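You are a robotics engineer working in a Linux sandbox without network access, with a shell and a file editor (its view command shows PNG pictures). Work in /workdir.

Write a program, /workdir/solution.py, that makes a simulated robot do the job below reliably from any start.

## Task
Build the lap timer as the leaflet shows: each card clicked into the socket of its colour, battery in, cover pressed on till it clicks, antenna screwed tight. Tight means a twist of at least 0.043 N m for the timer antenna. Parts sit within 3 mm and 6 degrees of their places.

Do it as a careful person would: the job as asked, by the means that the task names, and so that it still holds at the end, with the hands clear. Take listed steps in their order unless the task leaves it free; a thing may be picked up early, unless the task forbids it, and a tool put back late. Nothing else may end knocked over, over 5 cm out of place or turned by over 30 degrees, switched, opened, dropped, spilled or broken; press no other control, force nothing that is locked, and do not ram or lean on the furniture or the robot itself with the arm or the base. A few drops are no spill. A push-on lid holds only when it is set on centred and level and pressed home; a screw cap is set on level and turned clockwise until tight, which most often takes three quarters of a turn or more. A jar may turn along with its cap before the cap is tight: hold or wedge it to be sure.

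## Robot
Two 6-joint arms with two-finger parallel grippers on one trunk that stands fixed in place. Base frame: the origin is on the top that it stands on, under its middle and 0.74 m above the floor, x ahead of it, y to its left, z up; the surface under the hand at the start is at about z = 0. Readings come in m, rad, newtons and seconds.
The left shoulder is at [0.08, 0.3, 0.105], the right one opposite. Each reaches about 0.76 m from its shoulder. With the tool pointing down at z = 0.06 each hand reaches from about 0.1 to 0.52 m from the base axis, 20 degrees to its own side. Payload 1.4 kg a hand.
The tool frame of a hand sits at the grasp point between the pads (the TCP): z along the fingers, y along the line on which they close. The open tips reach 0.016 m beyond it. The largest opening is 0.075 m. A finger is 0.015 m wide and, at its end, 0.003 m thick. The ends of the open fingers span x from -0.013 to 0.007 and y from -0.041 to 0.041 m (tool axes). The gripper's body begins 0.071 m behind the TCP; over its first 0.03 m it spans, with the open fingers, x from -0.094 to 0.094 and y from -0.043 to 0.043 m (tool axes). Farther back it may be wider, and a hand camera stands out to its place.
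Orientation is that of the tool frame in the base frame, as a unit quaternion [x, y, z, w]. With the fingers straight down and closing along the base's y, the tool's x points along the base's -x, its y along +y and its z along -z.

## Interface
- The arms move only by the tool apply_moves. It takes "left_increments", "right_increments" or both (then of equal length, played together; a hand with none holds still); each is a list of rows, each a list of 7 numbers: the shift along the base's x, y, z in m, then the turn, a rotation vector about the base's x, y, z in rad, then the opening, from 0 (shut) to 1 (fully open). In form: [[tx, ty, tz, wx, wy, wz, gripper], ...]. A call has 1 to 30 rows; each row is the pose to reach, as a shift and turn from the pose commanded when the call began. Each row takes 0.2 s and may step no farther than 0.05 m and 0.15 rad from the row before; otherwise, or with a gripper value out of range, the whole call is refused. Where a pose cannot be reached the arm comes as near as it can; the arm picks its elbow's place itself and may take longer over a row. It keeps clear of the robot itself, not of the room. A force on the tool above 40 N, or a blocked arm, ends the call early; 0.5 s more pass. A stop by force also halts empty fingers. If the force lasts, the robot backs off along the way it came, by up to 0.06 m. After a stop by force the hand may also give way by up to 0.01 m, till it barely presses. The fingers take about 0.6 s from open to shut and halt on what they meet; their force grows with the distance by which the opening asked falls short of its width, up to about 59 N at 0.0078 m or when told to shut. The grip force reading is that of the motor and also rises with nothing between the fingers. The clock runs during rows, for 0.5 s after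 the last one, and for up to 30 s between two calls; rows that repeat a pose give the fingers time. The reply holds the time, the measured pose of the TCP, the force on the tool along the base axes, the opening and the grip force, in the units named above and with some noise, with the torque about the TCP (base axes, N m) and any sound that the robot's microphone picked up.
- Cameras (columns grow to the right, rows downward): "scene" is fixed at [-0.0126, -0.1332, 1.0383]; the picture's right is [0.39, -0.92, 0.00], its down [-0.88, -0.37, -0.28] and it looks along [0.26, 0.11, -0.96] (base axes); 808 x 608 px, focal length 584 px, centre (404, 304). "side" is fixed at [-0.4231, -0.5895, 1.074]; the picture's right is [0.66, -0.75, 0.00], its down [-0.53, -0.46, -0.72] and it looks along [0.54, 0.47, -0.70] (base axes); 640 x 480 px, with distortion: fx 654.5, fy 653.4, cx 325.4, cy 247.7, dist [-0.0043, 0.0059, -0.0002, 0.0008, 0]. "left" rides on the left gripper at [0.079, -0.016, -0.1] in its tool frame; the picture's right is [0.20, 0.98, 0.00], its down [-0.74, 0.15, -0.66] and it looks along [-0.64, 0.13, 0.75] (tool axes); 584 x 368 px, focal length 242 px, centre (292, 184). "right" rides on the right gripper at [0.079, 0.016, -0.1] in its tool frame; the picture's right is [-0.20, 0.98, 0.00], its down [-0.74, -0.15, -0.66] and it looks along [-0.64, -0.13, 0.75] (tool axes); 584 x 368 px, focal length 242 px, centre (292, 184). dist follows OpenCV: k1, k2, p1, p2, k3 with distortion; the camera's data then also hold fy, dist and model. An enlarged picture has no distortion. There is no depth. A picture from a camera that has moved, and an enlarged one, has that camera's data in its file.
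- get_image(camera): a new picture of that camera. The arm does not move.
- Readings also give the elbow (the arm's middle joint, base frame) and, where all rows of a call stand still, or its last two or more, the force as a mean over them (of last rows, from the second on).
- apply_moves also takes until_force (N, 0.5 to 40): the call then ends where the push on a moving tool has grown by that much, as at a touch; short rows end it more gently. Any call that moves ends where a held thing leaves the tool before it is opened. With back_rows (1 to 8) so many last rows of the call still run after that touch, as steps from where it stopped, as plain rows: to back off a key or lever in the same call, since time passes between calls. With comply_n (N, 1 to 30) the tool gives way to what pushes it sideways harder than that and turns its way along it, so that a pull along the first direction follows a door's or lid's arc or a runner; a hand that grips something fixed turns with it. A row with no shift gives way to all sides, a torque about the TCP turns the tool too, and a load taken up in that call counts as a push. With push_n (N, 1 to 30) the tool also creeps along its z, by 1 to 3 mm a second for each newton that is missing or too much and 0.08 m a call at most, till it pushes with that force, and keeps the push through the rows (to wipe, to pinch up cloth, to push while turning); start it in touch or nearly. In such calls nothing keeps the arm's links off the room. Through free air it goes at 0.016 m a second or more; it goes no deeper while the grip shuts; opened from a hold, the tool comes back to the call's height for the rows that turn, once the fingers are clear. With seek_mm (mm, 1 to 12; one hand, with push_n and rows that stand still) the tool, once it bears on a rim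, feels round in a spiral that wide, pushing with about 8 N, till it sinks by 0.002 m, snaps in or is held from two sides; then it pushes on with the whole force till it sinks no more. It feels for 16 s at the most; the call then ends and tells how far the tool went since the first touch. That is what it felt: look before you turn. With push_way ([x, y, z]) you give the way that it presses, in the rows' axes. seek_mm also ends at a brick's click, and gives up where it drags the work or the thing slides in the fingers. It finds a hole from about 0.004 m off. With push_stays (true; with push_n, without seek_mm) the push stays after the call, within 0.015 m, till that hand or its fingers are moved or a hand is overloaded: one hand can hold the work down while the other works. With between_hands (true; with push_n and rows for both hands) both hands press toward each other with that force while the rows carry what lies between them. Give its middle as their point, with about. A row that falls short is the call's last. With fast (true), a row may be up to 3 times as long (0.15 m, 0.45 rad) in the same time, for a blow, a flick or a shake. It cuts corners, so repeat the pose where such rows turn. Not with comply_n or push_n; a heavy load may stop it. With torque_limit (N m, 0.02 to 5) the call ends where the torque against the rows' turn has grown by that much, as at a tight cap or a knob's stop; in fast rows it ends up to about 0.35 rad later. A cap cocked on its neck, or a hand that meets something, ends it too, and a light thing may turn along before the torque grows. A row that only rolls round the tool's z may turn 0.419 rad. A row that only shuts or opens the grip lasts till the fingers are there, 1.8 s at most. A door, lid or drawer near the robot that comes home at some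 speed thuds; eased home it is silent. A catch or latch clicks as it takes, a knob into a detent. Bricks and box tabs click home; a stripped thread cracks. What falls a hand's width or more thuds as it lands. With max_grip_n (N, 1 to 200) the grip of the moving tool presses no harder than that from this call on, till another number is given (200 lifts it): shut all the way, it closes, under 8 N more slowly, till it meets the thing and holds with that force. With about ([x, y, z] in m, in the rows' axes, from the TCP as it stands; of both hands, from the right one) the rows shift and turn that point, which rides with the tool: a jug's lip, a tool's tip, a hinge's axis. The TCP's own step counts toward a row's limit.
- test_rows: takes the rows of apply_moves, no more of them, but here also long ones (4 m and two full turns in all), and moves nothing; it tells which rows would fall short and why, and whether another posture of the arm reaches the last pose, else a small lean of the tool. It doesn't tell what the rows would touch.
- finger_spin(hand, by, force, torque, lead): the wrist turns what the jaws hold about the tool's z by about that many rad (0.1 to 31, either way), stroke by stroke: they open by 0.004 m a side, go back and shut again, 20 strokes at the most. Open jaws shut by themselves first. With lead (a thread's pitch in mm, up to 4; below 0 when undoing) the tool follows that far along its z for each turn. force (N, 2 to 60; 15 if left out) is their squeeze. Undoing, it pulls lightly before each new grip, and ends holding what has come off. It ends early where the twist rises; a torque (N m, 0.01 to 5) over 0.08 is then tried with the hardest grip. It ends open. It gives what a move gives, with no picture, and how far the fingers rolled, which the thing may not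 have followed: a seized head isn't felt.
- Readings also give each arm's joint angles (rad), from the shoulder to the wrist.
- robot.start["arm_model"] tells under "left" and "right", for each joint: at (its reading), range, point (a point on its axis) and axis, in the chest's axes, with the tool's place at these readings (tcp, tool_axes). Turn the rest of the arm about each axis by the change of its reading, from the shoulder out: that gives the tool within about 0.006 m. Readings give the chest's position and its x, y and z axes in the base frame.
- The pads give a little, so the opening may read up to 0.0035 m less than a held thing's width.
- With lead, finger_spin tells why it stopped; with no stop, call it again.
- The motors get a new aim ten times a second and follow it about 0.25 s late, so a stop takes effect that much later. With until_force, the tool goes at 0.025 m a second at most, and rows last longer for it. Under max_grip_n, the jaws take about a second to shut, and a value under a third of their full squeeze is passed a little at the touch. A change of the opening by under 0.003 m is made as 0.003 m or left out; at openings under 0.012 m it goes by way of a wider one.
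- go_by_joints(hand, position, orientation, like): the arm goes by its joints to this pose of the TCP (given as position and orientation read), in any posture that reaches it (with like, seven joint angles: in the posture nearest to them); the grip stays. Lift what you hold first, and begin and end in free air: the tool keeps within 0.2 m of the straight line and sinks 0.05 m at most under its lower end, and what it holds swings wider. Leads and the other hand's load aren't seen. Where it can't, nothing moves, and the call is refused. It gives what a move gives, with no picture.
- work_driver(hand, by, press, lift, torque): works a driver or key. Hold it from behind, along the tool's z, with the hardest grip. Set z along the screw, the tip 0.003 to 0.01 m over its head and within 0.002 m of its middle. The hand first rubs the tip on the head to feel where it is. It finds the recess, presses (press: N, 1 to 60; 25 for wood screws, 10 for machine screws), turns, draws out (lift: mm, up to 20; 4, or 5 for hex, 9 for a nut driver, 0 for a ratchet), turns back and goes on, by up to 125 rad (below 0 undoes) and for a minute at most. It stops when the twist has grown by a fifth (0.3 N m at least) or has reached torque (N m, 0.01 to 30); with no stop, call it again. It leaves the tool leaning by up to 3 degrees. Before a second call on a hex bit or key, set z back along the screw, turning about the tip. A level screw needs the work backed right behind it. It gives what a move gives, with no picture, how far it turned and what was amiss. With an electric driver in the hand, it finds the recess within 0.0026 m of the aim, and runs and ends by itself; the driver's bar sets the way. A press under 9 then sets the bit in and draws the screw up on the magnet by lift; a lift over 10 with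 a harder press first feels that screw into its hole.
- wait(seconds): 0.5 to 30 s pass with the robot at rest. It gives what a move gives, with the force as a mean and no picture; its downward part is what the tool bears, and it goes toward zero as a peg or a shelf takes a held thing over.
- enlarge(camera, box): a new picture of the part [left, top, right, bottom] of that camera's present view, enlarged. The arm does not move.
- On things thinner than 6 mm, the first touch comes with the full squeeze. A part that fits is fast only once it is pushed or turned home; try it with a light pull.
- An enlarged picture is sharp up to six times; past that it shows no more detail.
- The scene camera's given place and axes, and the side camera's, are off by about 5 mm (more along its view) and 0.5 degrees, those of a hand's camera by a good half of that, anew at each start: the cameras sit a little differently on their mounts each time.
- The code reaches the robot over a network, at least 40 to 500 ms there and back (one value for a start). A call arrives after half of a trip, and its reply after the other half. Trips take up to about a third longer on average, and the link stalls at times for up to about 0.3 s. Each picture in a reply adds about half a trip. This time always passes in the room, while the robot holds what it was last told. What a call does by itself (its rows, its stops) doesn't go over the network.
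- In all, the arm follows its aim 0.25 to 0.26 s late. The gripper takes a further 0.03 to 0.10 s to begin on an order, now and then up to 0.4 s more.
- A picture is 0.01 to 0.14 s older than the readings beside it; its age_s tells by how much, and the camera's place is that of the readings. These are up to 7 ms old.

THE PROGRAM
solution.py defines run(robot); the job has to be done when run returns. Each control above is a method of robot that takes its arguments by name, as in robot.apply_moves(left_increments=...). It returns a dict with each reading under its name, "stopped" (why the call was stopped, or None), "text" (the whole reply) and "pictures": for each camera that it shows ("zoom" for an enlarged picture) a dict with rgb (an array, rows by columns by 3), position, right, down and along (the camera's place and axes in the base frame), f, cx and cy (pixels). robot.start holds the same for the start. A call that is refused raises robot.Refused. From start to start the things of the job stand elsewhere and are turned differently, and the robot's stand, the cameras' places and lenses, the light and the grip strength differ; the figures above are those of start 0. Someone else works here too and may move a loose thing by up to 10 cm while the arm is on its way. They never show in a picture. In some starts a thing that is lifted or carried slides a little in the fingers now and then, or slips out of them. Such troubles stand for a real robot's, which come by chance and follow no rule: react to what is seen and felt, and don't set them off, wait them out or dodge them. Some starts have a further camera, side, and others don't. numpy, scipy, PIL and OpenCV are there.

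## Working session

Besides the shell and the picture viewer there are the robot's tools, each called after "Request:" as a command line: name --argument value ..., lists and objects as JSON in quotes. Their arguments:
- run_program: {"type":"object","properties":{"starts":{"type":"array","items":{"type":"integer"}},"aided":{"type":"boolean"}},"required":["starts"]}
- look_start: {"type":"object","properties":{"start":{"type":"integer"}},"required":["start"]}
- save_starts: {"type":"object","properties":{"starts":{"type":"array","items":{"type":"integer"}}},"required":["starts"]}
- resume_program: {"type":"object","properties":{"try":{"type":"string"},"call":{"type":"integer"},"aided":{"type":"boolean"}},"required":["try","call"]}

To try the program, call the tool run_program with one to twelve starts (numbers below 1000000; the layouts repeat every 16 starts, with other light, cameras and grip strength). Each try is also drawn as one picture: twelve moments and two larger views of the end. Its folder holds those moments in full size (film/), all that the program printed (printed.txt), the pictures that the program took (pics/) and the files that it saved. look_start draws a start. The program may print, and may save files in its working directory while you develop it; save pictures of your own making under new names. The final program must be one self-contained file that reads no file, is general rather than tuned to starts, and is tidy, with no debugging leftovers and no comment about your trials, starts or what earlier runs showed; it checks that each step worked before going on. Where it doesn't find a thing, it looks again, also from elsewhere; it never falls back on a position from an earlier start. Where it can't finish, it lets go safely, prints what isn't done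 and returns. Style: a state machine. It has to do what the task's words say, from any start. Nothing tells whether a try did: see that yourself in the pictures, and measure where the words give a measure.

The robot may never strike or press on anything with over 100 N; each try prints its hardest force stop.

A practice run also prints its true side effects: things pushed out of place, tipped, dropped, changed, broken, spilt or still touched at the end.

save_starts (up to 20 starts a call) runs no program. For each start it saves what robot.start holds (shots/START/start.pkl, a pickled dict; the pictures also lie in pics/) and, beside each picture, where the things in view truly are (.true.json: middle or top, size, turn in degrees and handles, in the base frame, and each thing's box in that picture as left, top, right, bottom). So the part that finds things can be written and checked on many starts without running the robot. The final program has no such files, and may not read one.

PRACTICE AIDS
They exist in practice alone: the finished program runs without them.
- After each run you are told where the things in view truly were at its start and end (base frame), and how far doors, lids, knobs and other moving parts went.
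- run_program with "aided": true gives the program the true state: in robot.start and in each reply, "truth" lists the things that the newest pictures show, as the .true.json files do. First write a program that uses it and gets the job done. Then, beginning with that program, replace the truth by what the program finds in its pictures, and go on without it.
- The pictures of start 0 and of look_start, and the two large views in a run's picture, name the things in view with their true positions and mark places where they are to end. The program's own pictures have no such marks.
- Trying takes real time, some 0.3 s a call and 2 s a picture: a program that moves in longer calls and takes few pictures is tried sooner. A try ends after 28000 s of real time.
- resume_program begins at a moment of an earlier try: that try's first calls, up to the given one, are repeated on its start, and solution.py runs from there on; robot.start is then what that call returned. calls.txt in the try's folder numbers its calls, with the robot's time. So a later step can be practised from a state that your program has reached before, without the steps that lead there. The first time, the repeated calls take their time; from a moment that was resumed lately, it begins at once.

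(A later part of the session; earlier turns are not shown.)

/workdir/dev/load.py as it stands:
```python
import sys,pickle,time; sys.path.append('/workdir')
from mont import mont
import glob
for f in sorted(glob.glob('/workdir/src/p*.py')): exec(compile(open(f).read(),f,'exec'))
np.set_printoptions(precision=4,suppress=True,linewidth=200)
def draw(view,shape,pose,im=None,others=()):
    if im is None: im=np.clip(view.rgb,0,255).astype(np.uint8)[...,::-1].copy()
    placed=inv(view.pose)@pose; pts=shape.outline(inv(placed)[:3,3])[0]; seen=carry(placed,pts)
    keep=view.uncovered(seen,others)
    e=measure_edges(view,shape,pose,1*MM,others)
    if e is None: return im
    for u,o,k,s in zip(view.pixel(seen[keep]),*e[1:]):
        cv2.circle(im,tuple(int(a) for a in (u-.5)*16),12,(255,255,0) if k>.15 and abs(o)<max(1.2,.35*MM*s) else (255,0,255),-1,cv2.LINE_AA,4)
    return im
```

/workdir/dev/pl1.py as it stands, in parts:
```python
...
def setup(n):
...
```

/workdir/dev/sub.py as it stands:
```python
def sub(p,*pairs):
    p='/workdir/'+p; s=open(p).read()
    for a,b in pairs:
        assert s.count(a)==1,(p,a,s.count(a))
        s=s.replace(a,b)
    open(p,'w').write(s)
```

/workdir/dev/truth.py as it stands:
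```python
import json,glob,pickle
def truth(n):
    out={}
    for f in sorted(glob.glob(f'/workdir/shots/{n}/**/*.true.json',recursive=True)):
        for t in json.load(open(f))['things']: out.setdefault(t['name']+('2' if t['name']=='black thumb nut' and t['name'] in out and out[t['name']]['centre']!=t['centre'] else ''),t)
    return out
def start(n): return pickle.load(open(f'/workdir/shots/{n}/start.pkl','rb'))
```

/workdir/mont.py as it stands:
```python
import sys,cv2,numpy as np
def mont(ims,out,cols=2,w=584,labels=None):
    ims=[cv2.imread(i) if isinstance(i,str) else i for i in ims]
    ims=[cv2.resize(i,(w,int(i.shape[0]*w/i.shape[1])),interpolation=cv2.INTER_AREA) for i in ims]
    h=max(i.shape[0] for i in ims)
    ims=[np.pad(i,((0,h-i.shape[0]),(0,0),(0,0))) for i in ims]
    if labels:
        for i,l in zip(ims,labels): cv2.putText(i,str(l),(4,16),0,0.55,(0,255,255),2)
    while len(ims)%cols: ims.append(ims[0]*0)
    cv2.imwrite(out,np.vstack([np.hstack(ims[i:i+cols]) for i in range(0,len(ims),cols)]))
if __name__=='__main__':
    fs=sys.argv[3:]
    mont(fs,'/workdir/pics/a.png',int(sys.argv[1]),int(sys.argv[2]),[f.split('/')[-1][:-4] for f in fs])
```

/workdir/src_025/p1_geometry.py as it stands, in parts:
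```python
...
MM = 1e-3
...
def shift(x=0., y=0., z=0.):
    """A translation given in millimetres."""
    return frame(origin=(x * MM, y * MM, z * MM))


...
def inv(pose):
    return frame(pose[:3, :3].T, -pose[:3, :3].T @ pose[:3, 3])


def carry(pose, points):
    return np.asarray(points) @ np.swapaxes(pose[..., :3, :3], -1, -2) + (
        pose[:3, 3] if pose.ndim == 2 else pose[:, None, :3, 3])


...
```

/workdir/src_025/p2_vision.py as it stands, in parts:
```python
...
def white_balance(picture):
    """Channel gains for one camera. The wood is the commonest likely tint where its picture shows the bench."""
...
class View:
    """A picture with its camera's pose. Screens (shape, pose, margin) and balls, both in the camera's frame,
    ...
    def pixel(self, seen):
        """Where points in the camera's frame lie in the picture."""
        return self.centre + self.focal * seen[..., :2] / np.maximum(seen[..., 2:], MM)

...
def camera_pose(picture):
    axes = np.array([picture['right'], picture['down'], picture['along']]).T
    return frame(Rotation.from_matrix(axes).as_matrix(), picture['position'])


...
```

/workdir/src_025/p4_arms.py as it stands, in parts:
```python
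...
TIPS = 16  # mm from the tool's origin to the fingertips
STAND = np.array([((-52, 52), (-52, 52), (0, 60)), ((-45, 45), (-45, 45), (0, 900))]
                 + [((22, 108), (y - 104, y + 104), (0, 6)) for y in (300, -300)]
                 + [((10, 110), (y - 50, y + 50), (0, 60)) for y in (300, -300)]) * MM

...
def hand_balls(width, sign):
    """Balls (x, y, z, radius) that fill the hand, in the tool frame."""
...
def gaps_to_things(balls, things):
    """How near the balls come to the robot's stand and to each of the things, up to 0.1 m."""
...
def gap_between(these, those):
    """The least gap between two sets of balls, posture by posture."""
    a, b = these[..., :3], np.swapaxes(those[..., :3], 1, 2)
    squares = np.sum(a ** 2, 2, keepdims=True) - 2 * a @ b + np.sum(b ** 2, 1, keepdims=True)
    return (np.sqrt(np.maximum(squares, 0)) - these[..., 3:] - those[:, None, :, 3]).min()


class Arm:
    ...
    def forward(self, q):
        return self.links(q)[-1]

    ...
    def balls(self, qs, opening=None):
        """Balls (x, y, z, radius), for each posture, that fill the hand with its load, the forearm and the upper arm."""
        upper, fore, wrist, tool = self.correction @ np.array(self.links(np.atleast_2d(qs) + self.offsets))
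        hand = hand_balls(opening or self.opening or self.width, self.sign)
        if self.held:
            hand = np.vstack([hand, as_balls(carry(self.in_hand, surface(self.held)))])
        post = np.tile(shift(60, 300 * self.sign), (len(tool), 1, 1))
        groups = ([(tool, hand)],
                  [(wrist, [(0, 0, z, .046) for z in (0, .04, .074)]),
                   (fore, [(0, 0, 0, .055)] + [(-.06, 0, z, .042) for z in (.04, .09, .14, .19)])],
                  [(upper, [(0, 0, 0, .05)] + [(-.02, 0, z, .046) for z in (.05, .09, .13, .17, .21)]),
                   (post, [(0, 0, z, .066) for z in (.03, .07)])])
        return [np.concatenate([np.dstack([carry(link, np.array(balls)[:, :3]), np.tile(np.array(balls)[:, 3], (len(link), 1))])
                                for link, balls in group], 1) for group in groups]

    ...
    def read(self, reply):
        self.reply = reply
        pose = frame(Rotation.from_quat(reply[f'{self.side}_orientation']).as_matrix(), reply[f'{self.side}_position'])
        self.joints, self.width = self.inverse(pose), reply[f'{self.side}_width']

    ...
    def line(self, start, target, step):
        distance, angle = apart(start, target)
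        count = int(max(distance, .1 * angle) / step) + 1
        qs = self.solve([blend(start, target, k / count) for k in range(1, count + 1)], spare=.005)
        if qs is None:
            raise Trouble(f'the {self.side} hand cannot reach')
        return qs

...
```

View /workdir/runs/025_start3/film.png

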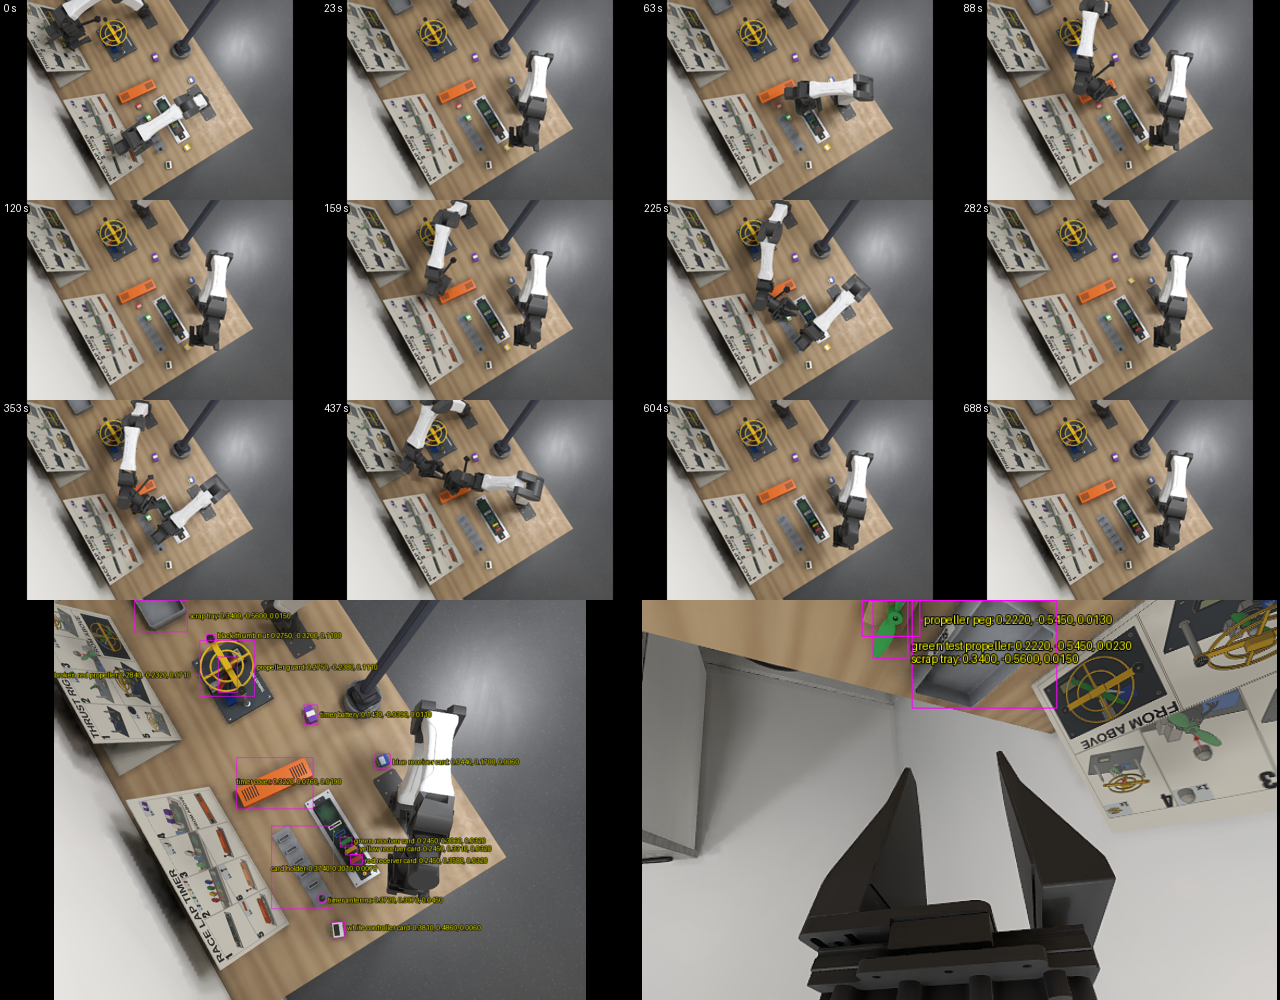

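```bash
cd /workdir/dev && export OMP_NUM_THREADS=1 && cat > orc5.py <<'E'
from pl1 import *
Q,ok,T=pickle.load(open('orc.pkl','rb')); job=setup(2); L=job.left
def info(q,op=.04):
    hand,fore,upper=L.balls(q,opening=op)
    tr=lambda b:(np.hypot(b[0,:,0],b[0,:,1])-b[0,:,3])
    k=tr(hand).argmin(); j=tr(fore).argmin()
    return 'own %.0f trunk-axis hand %.0f (z %.0f) fore %.0f (z %.0f) stand %.0f'%(gap_between(hand,upper)*1000,tr(hand)[k]*1000,hand[0,k,2]*1000,tr(fore)[j]*1000,fore[0,j,2]*1000,gaps_to_things(hand,[])[0]*1000), gap_between(hand,upper)*1000, min(tr(hand).min(),tr(fore).min())*1000
R=[info(q)+(o,) for q,o in zip(Q,ok)]
for r in sorted([r for r in R if r[1]>8],key=lambda r:r[2])[:40]: print(r[0],r[3])
print()
P=pickle.load(open('/workdir/runs/025_start3/plays.pkl','rb'))
for p in P:
    if p['clock']>494 and p['side']=='left' and p['qs'][-1][0]>1: print(round(p['clock']),'aim',p['qs'][-1].round(2),info(p['qs'][-1],.037)[0],'| start',info(p['start'],.037)[0] if p['start'][0]>1 else '')
D=pickle.load(open(glob.glob('/workdir/runs/024_start2/oracle.pkl')[0],'rb'))
print(sorted({t for *_,t in D},key=len)[-1])
E
python3 orc5.py | cut -c1-900
```

```text
own 19 trunk-axis hand 59 (z 222) fore 41 (z 292) stand 5 True
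own 34 trunk-axis hand 65 (z 196) fore 44 (z 264) stand 1 True
own 17 trunk-axis hand 62 (z 170) fore 45 (z 229) stand 3 True
own 22 trunk-axis hand 47 (z 183) fore 84 (z 243) stand -14 True
own 38 trunk-axis hand 49 (z 182) fore 55 (z 340) stand 1 True
own 33 trunk-axis hand 69 (z 121) fore 51 (z 275) stand 8 False
own 61 trunk-axis hand 51 (z 189) fore 58 (z 269) stand -11 True
own 15 trunk-axis hand 56 (z 116) fore 79 (z 192) stand -5 False
own 43 trunk-axis hand 69 (z 171) fore 63 (z 329) stand 22 True
own 22 trunk-axis hand 68 (z 158) fore 96 (z 230) stand 8 True
own 30 trunk-axis hand 73 (z 177) fore 178 (z 282) stand 24 True
own 37 trunk-axis hand 76 (z 176) fore 74 (z 251) stand 17 True
own 29 trunk-axis hand 77 (z 138) fore 91 (z 289) stand 15 True
own 31 trunk-axis hand 86 (z 104) fore 77 (z 258) stand 23 False
own 53 trunk-axis hand 98 (z 184) fore 79 (z 250) stand 34 True
own 14 trunk-axis hand 79 (z 156) fore 105 (z 304) stand 16 True
own 15 trunk-axis hand 80 (z 125) fore 176 (z 286) stand 18 True
own 31 trunk-axis hand 82 (z 205) fore 195 (z 310) stand 31 True
own 23 trunk-axis hand 96 (z 167) fore 82 (z 325) stand 38 True
own 40 trunk-axis hand 88 (z 189) fore 135 (z 244) stand 32 True
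own 19 trunk-axis hand 89 (z 182) fore 106 (z 336) stand 40 True
own 39 trunk-axis hand 90 (z 129) fore 105 (z 201) stand 27 True
own 8 trunk-axis hand 90 (z 148) fore 106 (z 220) stand 29 True
own 27 trunk-axis hand 90 (z 152) fore 121 (z 224) stand 33 True
own 15 trunk-axis hand 307 (z 192) fore 91 (z 296) stand 52 True
own 52 trunk-axis hand 92 (z 120) fore 111 (z 199) stand 38 True
own 35 trunk-axis hand 98 (z 133) fore 127 (z 295) stand 34 True
own 39 trunk-axis hand 99 (z 136) fore 112 (z 216) stand 30 True
own 24 trunk-axis hand 99 (z 138) fore 129 (z 210) stand 36 True
own 16 trunk-axis hand 312 (z 169) fore 99 (z 299) stand 88 True
own 14 trunk-axis hand 101 (z 210) fore 151 (z 254) stand 45 True
own 36 trunk-axis hand 110 (z 215) fore 101 (z 283) stand 52 True
own 24 trunk-axis hand 103 (z 132) fore 172 (z 315) stand 35 True
own 49 trunk-axis hand 105 (z 135) fore 122 (z 215) stand 46 True
own 26 trunk-axis hand 105 (z 54) fore 106 (z 200) stand 3 False
own 9 trunk-axis hand 353 (z 106) fore 105 (z 308) stand 4 False
own 26 trunk-axis hand 106 (z 143) fore 219 (z 278) stand 22 True
own 31 trunk-axis hand 108 (z 156) fore 115 (z 239) stand 49 True
own 42 trunk-axis hand 108 (z 224) fore 152 (z 268) stand 51 True
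own 20 trunk-axis hand 117 (z 156) fore 108 (z 314) stand 32 True

495 aim [ 1.32 -0.5   2.46  1.2   1.57  1.09] own 18 trunk-axis hand 135 (z 145) fore 141 (z 299) stand 38 | start 
504 aim [ 1.12 -0.36  2.44  1.21  1.4   0.88] own 21 trunk-axis hand 140 (z 141) fore 153 (z 286) stand 38 | start 
512 aim [ 1.12 -0.36  2.44  1.21  1.4   0.88] own 21 trunk-axis hand 140 (z 141) fore 153 (z 286) stand 38 | start 
514 aim [ 1.12 -0.36  2.44  1.21  1.4   0.88] own 21 trunk-axis hand 140 (z 141) fore 153 (z 286) stand 38 | start 
520 aim [ 1.69 -0.56  2.46  1.26  1.36 -1.68] own 21 trunk-axis hand 129 (z 154) fore 129 (z 306) stand 39 | start 
533 aim [ 1.69 -0.56  2.46  1.26  1.36 -1.68] own 21 trunk-axis hand 129 (z 154) fore 129 (z 306) stand 39 | start own 29 trunk-axis hand 117 (z 171) fore 133 (z 243) stand 50
535 aim [ 1.69 -0.56  2.46  1.26  1.36 -1.68] own 21 trunk-axis hand 129 (z 154) fore 129 (z 306) stand 39 | start own 28 trunk-axis hand 118 (z 171) fore 132 (z 243) stand 50
545 aim [ 1.58 -0.56  2.46  1.22  1.78  1.35] own 17 trunk-axis hand 131 (z 147) fore 132 (z 232) stand 38 | start 
554 aim [ 1.58 -0.56  2.46  1.22  1.78  1.35] own 17 trunk-axis hand 131 (z 147) fore 132 (z 232) stand 38 | start own 28 trunk-axis hand 135 (z 164) fore 142 (z 247) stand 54
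556 aim [ 1.58 -0.56  2.46  1.22  1.78  1.35] own 17 trunk-axis hand 131 (z 147) fore 132 (z 232) stand 38 | start own 28 trunk-axis hand 133 (z 164) fore 140 (z 248) stand 54
562 aim [ 1.97 -0.54  2.48  1.22  1.57 -1.4 ] own 22 trunk-axis hand 127 (z 146) fore 130 (z 300) stand 39 | start 
575 aim [ 1.97 -0.54  2.48  1.22  1.57 -1.4 ] own 22 trunk-axis hand 127 (z 146) fore 130 (z 300) stand 39 | start own 28 trunk-axis hand 116 (z 156) fore 124 (z 235) stand 48
577 aim [ 1.97 -0.54  2.48  1.22  1.57 -1.4 ] own 22 trunk-axis hand 127 (z 146) fore 130 (z 300) stand 39 | start own 28 trunk-axis hand 118 (z 156) fore 124 (z 235) stand 48
619 aim [ 1.86 -0.54  2.45  1.29  1.99  1.64] own 17 trunk-axis hand 130 (z 145) fore 125 (z 305) stand 39 | start 
627 aim [ 1.86 -0.54  2.45  1.29  1.99  1.64] own 17 trunk-axis hand 130 (z 145) fore 125 (z 305) stand 39 | start own 27 trunk-axis hand 127 (z 161) fore 127 (z 246) stand 54
629 aim [ 1.86 -0.54  2.45  1.29  1.99  1.64] own 17 trunk-axis hand 130 (z 145) fore 125 (z 305) stand 39 | start own 27 trunk-axis hand 126 (z 160) fore 126 (z 246) stand 54
636 aim [ 2.2  -0.44  2.47  1.21  1.76 -1.16] own 24 trunk-axis hand 126 (z 142) fore 133 (z 288) stand 40 | start 
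648 aim [ 2.2  -0.44  2.47  1.21  1.76 -1.16] own 24 trunk-axis hand 126 (z 142) fore 133 (z 288) stand 40 | start own 30 trunk-axis hand 117 (z 146) fore 118 (z 298) stand 49
650 aim [ 2.2  -0.44  2.47  1.21  1.76 -1.16] own 24 trunk-axis hand 126 (z 142) fore 133 (z 288) stand 40 | start own 30 trunk-axis hand 119 (z 146) fore 119 (z 298) stand 48
661 aim [ 1.41 -0.48  2.43  1.35  1.18 -1.98] own 22 trunk-axis hand 130 (z 158) fore 128 (z 304) stand 38 | start 
674 aim [ 1.41 -0.48  2.43  1.35  1.18 -1.98] own 22 trunk-axis hand 130 (z 158) fore 128 (z 304) stand 38 | start own 31 trunk-axis hand 121 (z 179) fore 143 (z 315) stand 49
676 aim [ 1.41 -0.48  2.43  1.35  1.18 -1.98] own 22 trunk-axis hand 130 (z 158) fore 128 (z 304) stand 38 | start own 31 trunk-axis hand 122 (z 179) fore 142 (z 316) stand 49
left hand would fall short: row 10, 11, 12, 13, 14 (row 10: the arm would meet the robot's body; short by 0.014 m and 0.052 rad; no clear posture reaches the last pose from here; it does with the tool turned by [-0.087, -0.244, -0.052] rad about the base axes)
```

```bash
cd /workdir/dev && export OMP_NUM_THREADS=1 && cat > orc6.py <<'E'
from pl1 import *
Q,ok,T=pickle.load(open('orc.pkl','rb')); job=setup(2); L=job.left
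HB=hand_balls(.04,1)
def info(q,op=.04):
    hand,fore,upper=L.balls(q,opening=op); h,u=hand[0],upper[0]
    g=np.linalg.norm(h[:,None,:3]-u[None,:,:3],axis=-1)-h[:,None,3]-u[None,:,3]; i,j=np.unravel_index(g.argmin(),g.shape)
    return (g.min()*1000,(HB[i,:3]*1000).round().astype(int).tolist(),int(j),(L.forward(q)[:3,3]*1000).round().astype(int).tolist(),q.round(2).tolist())
R=[info(q)+(o,) for q,o in zip(Q,ok)]
for r in sorted([r for r in R if r[0]>12 and not r[-1]],key=lambda r:r[0]): print('%.0f'%r[0],*r[1:])
print('ok, tight elbow:'); 
for r in sorted([r for r in R if r[-1]],key=lambda r:-r[4][2])[:14]: print('%.0f'%r[0],*r[1:])
print()
P=pickle.load(open('/workdir/runs/025_start3/plays.pkl','rb'))
for p in P:
    if p['clock']>494 and p['side']=='left' and p['start'][0]>1: print(*info(p['start']))
E
python3 orc6.py | cut -c1-900
```

```text
12 [-1, 30, -50] 7 [96, 200, 26] [0.54, -0.14, 2.53, 1.08, 1.26, 0.37] False
14 [-1, 30, -50] 0 [76, 183, 49] [0.92, -0.38, 2.49, 1.17, 1.41, 0.85] False
14 [-1, 30, -50] 0 [75, 408, 54] [-2.18, -0.04, 2.42, 1.26, 1.25, 0.52] False
15 [92, -16, -106] 0 [94, 101, 22] [1.55, -0.31, 2.5, 0.68, 1.62, -0.51] False
19 [-1, 30, -50] 0 [31, 187, 50] [1.16, -0.18, 2.45, 1.18, 1.24, 0.42] False
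21 [-15, 28, -86] 0 [50, 171, 50] [1.08, -0.4, 2.51, 1.1, 1.31, 0.66] False
24 [-1, 30, -50] 0 [85, 422, 44] [-2.15, -0.04, 2.46, 1.18, 1.18, 0.65] False
25 [6, 22, 14] 6 [118, 399, 28] [-1.23, -0.12, 2.41, 1.12, 1.59, 0.61] False
26 [6, 22, 14] 6 [57, 184, 25] [1.25, 0.22, 2.29, 1.2, 1.4, 0.26] False
30 [-1, -30, -50] 0 [79, 424, 55] [-1.06, -0.25, 2.38, 1.18, 1.69, -0.6] False
31 [6, 22, 14] 6 [42, 181, 56] [1.38, -0.02, 2.28, 1.27, 1.42, 0.35] False
33 [6, 22, 14] 7 [40, 181, 73] [1.48, -0.02, 2.21, 1.35, 1.46, 0.26] False
45 [-1, 30, -50] 7 [71, 436, 33] [-2.11, 0.11, 2.36, 1.16, 1.22, 0.57] False
ok, tight elbow:
1 [-15, 28, -86] 0 [197, 298, 28] [0.39, -0.8, 2.72, 0.93, 2.1, 1.04] True
40 [-75, 28, -86] 0 [172, 466, 35] [-1.54, -0.49, 2.7, 0.75, 1.16, 1.63] True
-4 [-45, -28, -86] 0 [192, 258, 28] [0.62, -0.76, 2.7, 1.03, 1.56, -1.62] True
6 [-15, -28, -86] 0 [133, 406, 17] [-0.55, -0.59, 2.68, 0.92, 1.69, -0.86] True
-4 [-15, 28, -86] 0 [166, 223, 25] [1.12, -0.65, 2.68, 1.12, 2.19, 1.85] True
7 [-15, -28, -86] 0 [170, 223, 18] [1.01, -0.6, 2.68, 0.91, 1.67, -0.97] True
-10 [-45, -28, -86] 0 [118, 413, 42] [-0.19, -0.51, 2.67, 1.14, 1.96, -1.17] True
24 [92, -16, -106] 7 [108, 117, 18] [1.06, -0.52, 2.67, 0.63, 1.09, -0.9] True
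40 [-75, -28, -86] 0 [238, 206, 46] [1.05, -0.5, 2.66, 0.8, 1.99, -1.62] True
36 [-15, 28, -86] 0 [107, 457, 18] [-0.89, -0.49, 2.66, 0.79, 2.16, 0.98] True
8 [55, -10, -108] 0 [132, 409, 38] [-0.84, -0.78, 2.65, 0.96, 1.85, 0.71] True
34 [92, -16, -106] 7 [212, 163, 18] [0.73, -0.48, 2.64, 0.58, 1.37, -0.8] True
21 [-15, 28, -86] 0 [213, 272, 30] [-0.13, -0.61, 2.64, 0.94, 1.54, 1.4] True
-10 [92, -16, -106] 7 [78, 454, 58] [-1.25, -0.88, 2.64, 0.87, 1.88, 0.5] True

27.35474117904066 [-19, -30, -50] 0 [76, 163, 72] [1.54, -0.56, 2.42, 1.26, 1.38, -1.58]
26.949732731120182 [-19, -30, -50] 0 [72, 163, 71] [1.57, -0.56, 2.42, 1.26, 1.38, -1.59]
27.068054218829545 [-19, -30, -50] 0 [70, 162, 71] [1.58, -0.56, 2.42, 1.26, 1.38, -1.59]
26.348585230739978 [-1, 30, -50] 0 [78, 164, 76] [1.37, -0.56, 2.4, 1.22, 1.75, 1.22]
26.128898582353038 [-1, 30, -50] 0 [74, 164, 76] [1.4, -0.57, 2.4, 1.22, 1.76, 1.23]
26.347826624249794 [-1, 30, -50] 0 [70, 163, 76] [1.42, -0.57, 2.4, 1.22, 1.76, 1.24]
26.693888233142435 [-19, -30, -50] 0 [71, 163, 69] [1.82, -0.54, 2.44, 1.22, 1.58, -1.32]
26.591288843772958 [-19, -30, -50] 0 [68, 163, 69] [1.84, -0.54, 2.44, 1.22, 1.58, -1.32]
26.767185688349876 [-19, -30, -50] 0 [67, 162, 69] [1.84, -0.54, 2.44, 1.22, 1.58, -1.33]
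25.394655274024515 [-1, 30, -50] 0 [75, 165, 76] [1.61, -0.54, 2.4, 1.28, 1.94, 1.49]
25.360435295785173 [-1, 30, -50] 0 [72, 164, 75] [1.64, -0.55, 2.4, 1.28, 1.95, 1.51]
25.421366467515057 [-1, 30, -50] 0 [68, 164, 75] [1.66, -0.55, 2.4, 1.28, 1.95, 1.52]
28.4866756312918 [-19, -30, -50] 0 [65, 163, 70] [2.06, -0.45, 2.44, 1.22, 1.75, -1.1]
28.203630212456464 [-19, -30, -50] 0 [63, 163, 69] [2.07, -0.45, 2.44, 1.22, 1.75, -1.11]
28.566985927371835 [-19, -30, -50] 0 [63, 162, 69] [2.08, -0.44, 2.44, 1.22, 1.75, -1.11]
29.539393158683175 [-19, -30, -50] 0 [82, 164, 71] [1.27, -0.48, 2.39, 1.34, 1.21, -1.85]
29.226909586210827 [-19, -30, -50] 0 [79, 163, 71] [1.29, -0.49, 2.39, 1.34, 1.21, -1.87]
29.154920825787787 [-19, -30, -50] 0 [77, 163, 71] [1.3, -0.49, 2.39, 1.34, 1.21, -1.87]
```

```bash
cd /workdir/dev && export OMP_NUM_THREADS=1 && cat > orc7.py <<'E'
from pl1 import *
from scipy.optimize import differential_evolution
Q,ok,T=pickle.load(open('orc.pkl','rb')); job=setup(2); L=job.left
hand,fore,upper=L.balls(Q,opening=.04)
own=(np.linalg.norm(hand[:,:,None,:3]-upper[:,None,:6,:3],axis=-1)-hand[:,:,None,3]-upper[:,None,:6,3]).min((1,2))/MM
P=pickle.load(open('/workdir/runs/025_start3/plays.pkl','rb'))
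S=np.array([p['start'] for p in P if p['clock']>494 and p['side']=='left' and p['start'][0]>1]); hs=L.balls(S,opening=.037)[0]
def boxgap(h,x):
    low=np.array([x[0],300-x[2],-100])*MM; high=np.array([x[1],300+x[2],x[3]])*MM
    o=np.maximum(low-h[...,:3],h[...,:3]-high); return (np.linalg.norm(np.maximum(o,0),axis=-1)+np.minimum(o.max(-1),0)-h[...,3]).min(1)/MM-x[4]
def room(x): return np.minimum(own+x[5],boxgap(hand,x))
def loss(x): return np.minimum(np.logaddexp(0,-room(x)*np.where(ok,1,-1)/2.5),4).sum()+np.minimum(np.abs(boxgap(hs,x))/2.5,4).sum()/3
r=differential_evolution(loss,[(-10,50),(80,130),(80,125),(10,120),(0,25),(-10,10)],seed=1,maxiter=40,popsize=10,tol=1e-3)
print(r.x.round(1),r.fun); m=room(r.x); print('ok',np.sort(m[ok])[:20].round(),'bad',np.sort(m[~ok])[-20:].round(),boxgap(hs,r.x).round())
print([f'{lo}:{(~ok&(m>=lo)&(m<lo+5)).sum()}/{((m>=lo)&(m<lo+5)).sum()}' for lo in range(-20,30,5)])
E
time python3 orc7.py
```

```text
[ 44.5  80.  104.8  51.3  11.4   3.7] 93.61587431371255
ok [-11.  -9.  -9.  -7.  -6.  -4.  -4.  -4.  -4.  -4.  -4.  -3.  -2.  -2.  -2.  -1.  -1.  -0.  -0.  -0.] bad [-0. -0. -0. -0. -0.  0.  1.  1.  1.  1.  1.  1.  2.  2.  2.  3.  4.  5.  6. 18.] [ 0.  1.  1.  1.  2.  2.  0.  0.  1.  1.  1.  1.  0.  0.  0. -1. -0. -0.]
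['-20:43/43', '-15:59/60', '-10:57/61', '-5:44/60', '0:12/51', '5:2/44', '10:0/41', '15:1/41', '20:0/47', '25:0/28']
real	0m22.971s
user	0m22.505s
sys	0m0.444s
```

```bash
cd /workdir && python3 - <<'E'
exec(open('dev/sub.py').read())
sub('src/p4_arms.py',
("""STAND = np.array([((-52, 52), (-52, 52), (0, 60)), ((-45, 45), (-45, 45), (0, 900))]
                 + [((22, 108), (y - 104, y + 104), (0, 6)) for y in (300, -300)]
                 + [((10, 110), (y - 50, y + 50), (0, 60)) for y in (300, -300)]) * MM""",
"""STAND = np.array([((-52, 52), (-52, 52), (0, 60)), ((-45, 45), (-45, 45), (0, 900))]
                 + [(x, (y - half, y + half), (0, top)) for y in (300, -300)
                    for x, half, top in (((22, 108), 104, 6), ((34, 92), 116, 62), ((15, 105), 50, 62))]) * MM"""),
("""        post = np.tile(shift(60, 300 * self.sign), (len(tool), 1, 1))
""",""),
("""[(upper, [(0, 0, 0, .05)] + [(-.02, 0, z, .046) for z in (.05, .09, .13, .17, .21)]),
                   (post, [(0, 0, z, .066) for z in (.03, .07)])])""","""[(upper, [(0, 0, 0, .05)] + [(-.02, 0, z, .046) for z in (.05, .09, .13, .17, .21)])])"""))
E
cd dev; cat > pole.py <<'E'
from load import *
ims=[]
for n in (3,19):
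  for cam in ('scene','side'):
    p=start(n)['pictures'][cam] if 'start' in dir() else pickle.load(open(f'/workdir/shots/{n}/start.pkl','rb'))['pictures'][cam]
    v=View(p,white_balance(p),camera_pose(p)); im=cv2.resize(p['rgb'][...,::-1],None,fx=3,fy=3,interpolation=cv2.INTER_CUBIC)
    for b,c in ((((-52,52),(-52,52),(0,60)),(0,255,0)),(((-45,45),(-45,45),(60,500)),(0,255,255)),(((-25,25),(-25,25),(60,500)),(255,0,255))):
        C=np.array(list(itertools.product(*b)))*MM; u=v.pixel(carry(inv(v.pose),C))*3
        for i in range(8):
            for j in range(i):
                if bin(i^j).count('1')==1: cv2.line(im,tuple(u[i].astype(int).tolist()),tuple(u[j].astype(int).tolist()),c,1)
    u=(v.pixel(carry(inv(v.pose),[(0,0,.15)]))[0]*3).astype(int)
    ims.append(im[max(u[1]-350,0):u[1]+350,max(u[0]-350,0):u[0]+350])
mont(ims,'/workdir/pics/a.png',2,560)
E
python3 pole.py
```

```text
(no output)
```

View /workdir/pics/a.png

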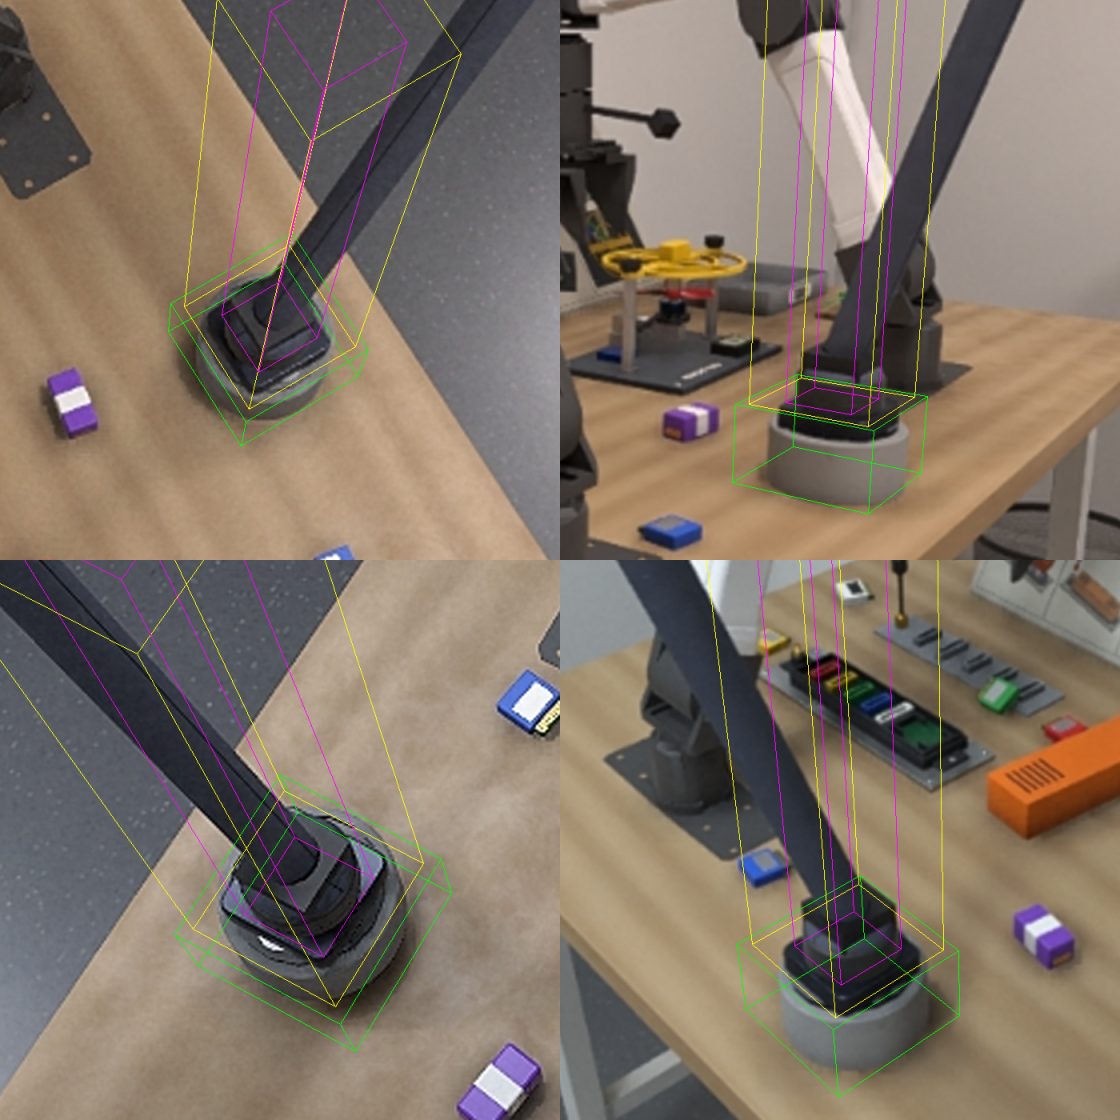

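```bash
cd /workdir/dev && cat > pole.py <<'E'
from load import *
from truth import *
ims=[]
B=[((-52,52),(-52,52),(0,45)),((-36,36),(-36,36),(45,95))]+[((-25-.42*(z+80-60),25-.42*(z-60)),(-20,20),(z,z+80)) for z in range(95,500,80)]
for n in (3,19,5):
  for cam in ('scene','side'):
    p=start(n)['pictures'][cam]
    v=View(p,white_balance(p),camera_pose(p)); im=cv2.resize(p['rgb'][...,::-1],None,fx=2,fy=2,interpolation=cv2.INTER_CUBIC)
    for b in B:
        C=np.array(list(itertools.product(*b)))*MM; u=v.pixel(carry(inv(v.pose),C))*2
        for i in range(8):
            for j in range(i):
                if bin(i^j).count('1')==1: cv2.line(im,tuple(u[i].astype(int).tolist()),tuple(u[j].astype(int).tolist()),(0,255,255),1)
    u=(v.pixel(carry(inv(v.pose),[(-.04,0,.2)]))[0]*2).astype(int)
    im=cv2.copyMakeBorder(im,300,300,300,300,cv2.BORDER_CONSTANT); ims.append(im[u[1]:u[1]+600,u[0]:u[0]+600])
mont(ims,'/workdir/pics/a.png',3,420)
E
python3 pole.py
```

```text
(no output)
```

View /workdir/pics/a.png

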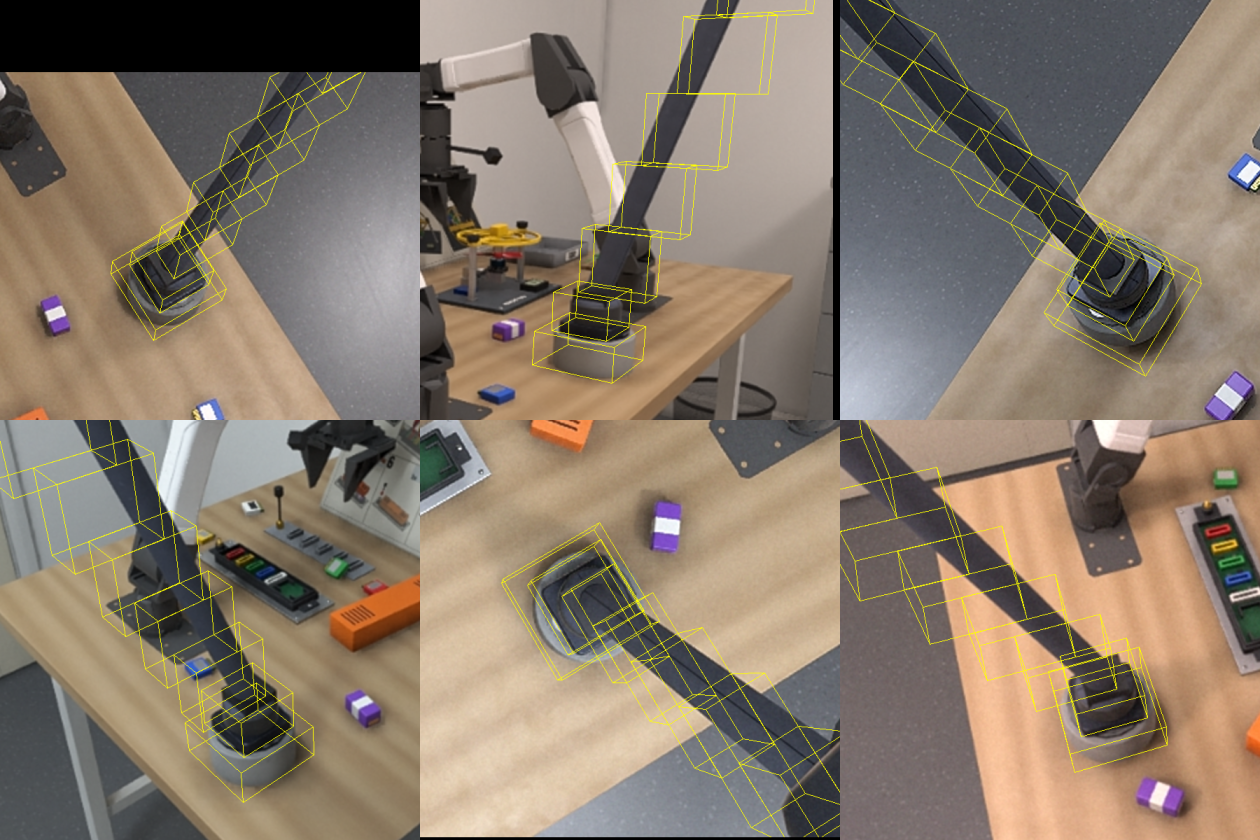

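```bash
cd /workdir && awk '/APPROACH battery/{p=1} p' runs/025_start21/log.txt | sed '/CHOOSE battery/,$d' | cut -c1-260 | head -90
```

```text
APPROACH battery call=371 t=669 real=941
    grip plan right score 4.6 direct False open 0.038 tilt 34 [ 0.031 -0.112  0.027]
      fit#119 [119] battery q 0.92 n 176 moved [-0.1 -0.5  0.9  0.7  0.5  6.6] at [  24.3 -108.5   11.9] 0.6s
    grip plan right score 4.6 direct False open 0.038 tilt 34 [ 0.031 -0.112  0.027]
GRASP battery call=373 t=675 real=950
    note right 677.1 ["right hand out of reach, approached as far as the arm can: row 1 (row 1: the arm would meet the robot's body; short by 0.008 m and 0.0 rad)"] None
  !! Trouble('the right hand was stopped: out of reach')
RECOVER battery call=374 t=677 real=952
FIND battery call=374 t=677 real=952
      fit#120 [121] battery q 0.97 n 156 moved [ -1.4  -0.4 -11.8   0.3   2.3   6.5] at [  27.5 -109.5   -0.8] 0.0s
APPROACH battery call=378 t=682 real=961
    grip plan right score 4.6 direct False open 0.06 tilt 12 [ 0.025 -0.111  0.028]
      fit#121 [122] battery q 0.79 n 125 moved [-0.6 -0.9  1.5  0.5  1.2  6.7] at [  24.9 -107.2   12.5] 1.3s
      fit#122 [122] battery q 0.79 n 125 moved [ 2.1 -0.3  1.5  0.5  1.2  0.2] at [  24.9 -107.2   12.5] 1.0s
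    grip plan right score 4.6 direct False open 0.06 tilt 12 [ 0.025 -0.111  0.028]
GRASP battery call=381 t=694 real=976
    grip right 0 -> 0.0452 30.2
      fit#123 [123] battery q 0.77 n 102 moved [ 0.  -0.1  0.9  0.7 -0.3 -0. ] at [  28.4 -109.3   50.8] 1.1s
LAY_DOWN battery call=386 t=704 real=987
    note right 708.9 ['stopped in row 7 (right hand): the held thing left the tool; the commanded pose is now the measured one'] stopped in row 7 (right hand): the held thing left the tool; the commanded pose is now the measured one
  !! Trouble('the battery slipped from the right hand')
RECOVER battery call=387 t=709 real=996
    grip right 0.0356 -> 0.0356 0.1
FIND battery call=388 t=710 real=997
      fit#124 [125] battery q 0.92 n 145 moved [ -2.5  -0.2 -13.1   0.1   3.4   3.3] at [  68.5 -167.4   -2.1] 0.1s
APPROACH battery call=393 t=720 real=1008
    grip plan right score 6.0 direct False open 0.038 tilt 0 [ 0.066 -0.165  0.027]
      fit#125 [126] battery q 0.89 n 134 moved [-1.4  0.3  1.   0.3  0.3  3.6] at [  65.3 -165.5   12. ] 0.1s
    grip plan right score 6.0 direct False open 0.038 tilt 0 [ 0.066 -0.165  0.027]
GRASP battery call=396 t=729 real=1019
  !! Blocked('the right hand is blocked')
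RECOVER battery call=406 t=741 real=1030
FIND battery call=407 t=743 real=1031
      fit#126 [128] battery q 0.95 n 149 moved [ -2.8  -0.2 -14.8  -0.1   3.2   3.3] at [  68.8 -167.4   -3.8] 0.0s
APPROACH battery call=412 t=752 real=1042
    grip plan right score 6.0 direct False open 0.038 tilt 0 [ 0.068 -0.166  0.027]
      fit#127 [129] battery q 0.78 n 116 moved [ 1.1 -0.4  0.3  0.8 -0.1  3.5] at [  64.8 -166.    11.3] 0.8s
      fit#128 [129] battery q 0.78 n 116 moved [ 1.6  1.2  0.3  0.8 -0.1  0.2] at [  64.8 -166.    11.3] 0.6s
    grip plan right score 5.7 direct False open 0.038 tilt 0 [ 0.068 -0.166  0.027]
GRASP battery call=414 t=757 real=1050
    note right 760.7 ["right hand out of reach, approached as far as the arm can: row 3 (row 3: the arm would meet the robot's body; short by 0.007 m and 0.0 rad)"] None
  !! Trouble('the right hand was stopped: out of reach')
RECOVER battery call=415 t=761 real=1053
FIND battery call=415 t=761 real=1053
      fit#129 [131] battery q 0.87 n 139 moved [ -2.4  -0.1 -12.2   1.9   3.6   3.3] at [  68.4 -167.3   -1.2] 0.1s
APPROACH battery call=419 t=766 real=1061
    grip plan right score 5.5 direct False open 0.038 tilt 12 [ 0.068 -0.166  0.028]
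      fit#130 [132] battery q 0.84 n 125 moved [-2.3  0.7  0.1 -0.3 -0.3  2.7] at [  64.6 -165.1   11.1] 1.3s
    grip plan right score 5.5 direct False open 0.038 tilt 12 [ 0.068 -0.166  0.028]
GRASP battery call=422 t=775 real=1074
    note right 780.8 ["right hand out of reach, approached as far as the arm can: row 3 (row 3: the arm would meet the robot's body; short by 0.004 m and 0.0 rad)"] None
    note right 781.7 ["right hand out of reach, approached as far as the arm can: row 1 (row 1: the arm would meet the robot's body; short by 0.009 m and 0.035 rad)"] None
  !! Trouble('the right hand was stopped: out of reach')
RECOVER battery call=425 t=782 real=1079
FIND battery call=426 t=783 real=1081
      fit#131 [134] battery q 0.95 n 149 moved [ -3.2   0.2 -13.7   0.4   3.3   3.3] at [  68.9 -166.8   -2.7] 0.1s
APPROACH battery call=430 t=791 real=1091
    grip plan right score 5.5 direct False open 0.038 tilt 12 [ 0.064 -0.164  0.028]
      fit#132 [135] battery q 0.88 n 133 moved [ 0.6  0.5 -1.7  0.8 -2.8  3.5] at [  65.  -165.3    9.3] 0.0s
    grip plan right score 5.5 direct False open 0.038 tilt 12 [ 0.064 -0.164  0.028]
GRASP battery call=432 t=800 real=1104
    grip right 0 -> 0.0236 29.8
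      fit#133 [136] battery q 0.63 n 53 moved [-0.7  0.1  2.7 -0.   0.8 -0.4] at [  68.9 -166.3   52.7] 0.5s
LAY_DOWN battery call=437 t=810 real=1115
      fit#134 [137] battery q 0.57 n 48 moved [-0.   0.   0.2 -0.   0.3  0. ] at [267.9 -58.9  52.6] 0.5s
    grip right 0.038 -> 0.0385 0.1
APPROACH battery call=443 t=825 real=1138
    grip plan left score 10.0 direct True open 0.038 tilt 0 [ 0.269 -0.061  0.027]
      fit#135 [138] battery q 0.83 n 127 moved [ 1.6  1.1 -0.1  0.8 -0.3  3.3] at [270.2 -59.7  10.9] 0.9s
    grip plan left score 10.0 direct True open 0.038 tilt 0 [ 0.269 -0.061  0.027]
GRASP battery call=447 t=837 real=1152
    grip left 0 -> 0.0232 30.4
      fit#136 [139] battery q 0.94 n 83 moved [-0.8 -0.4 -0.7 -0.2 -0.3 -0. ] at [269.4 -59.   45.1] 0.0s
ALIGN battery call=453 t=847 real=1161
      fit#137 [140] battery q 0.78 n 69 moved [ 0.5  0.2  0.5  0.4 -0.3 -0.3] at [195.7  65.1  69.5] 0.3s
      fit#138 [141] timer q 0.57 n 60 moved [ 0.6 -0.6 -0.1 -0.  -0.1 -0. ] at [194.2 138.    1.9] 0.2s
      fit#139 [142] timer q 0.55 n 137 moved [-0.  -3.  -0.4 -0.1 -0.  -0.2] at [191.9 138.6   1.6] 0.4s
      fit#140 [141, 142] battery q 0.73 n 113 moved [ 0.6 -0.3  0.6  0.5 -0.   1.3] at [195.1  65.   39.4] 0.2s
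PRESS battery call=467 t=867 real=1188
   tucked [-1.4 -0.8  0.6 -0.6 -0.2  0.1] [1.9, -2.2, -0.3]
   down [-0.9 -1.1  0.6 -0.3  0.3  0.1] [0.8, -1.6, 1.9]
   pushed 0 {} [-0.5 -0.6 -0.4 -0.5  0.6  0.2] [0.6, -2.3, 10.7]
   eased [-0.2 -1.1  0.4 -0.5  0.7  0.1] [0.1, -0.9, 1.6]
    grip left 0.032 -> 0.0322 0.1
   opened [-0.3 -1.   0.4 -0.5  0.7  0.1] [-0.5, 0.3, -1.4]
CHECK battery call=476 t=889 real=1215
      fit#141 [143] timer q 0.64 n 109 moved [-0.2  1.7  0.4  0.  -0.   0.2] at [196.5 138.7   2.4] 0.2s
      fit#142 [144] timer q 0.62 n 166 moved [ 0.2  0.5  0.4 -0.2  0.  -0. ] at [195.3 138.3   2.4] 0.2s
      fit#143 [143, 144] battery q 0.76 n 160 moved [ 0.6  0.3 -0.3  0.3  0.6 -0.9] at [194.3  63.5  23.7] 0.1s
   check 0.7582938388625592 [ 0.6  0.3 -0.3  0.3  0.6 -0.9]
```

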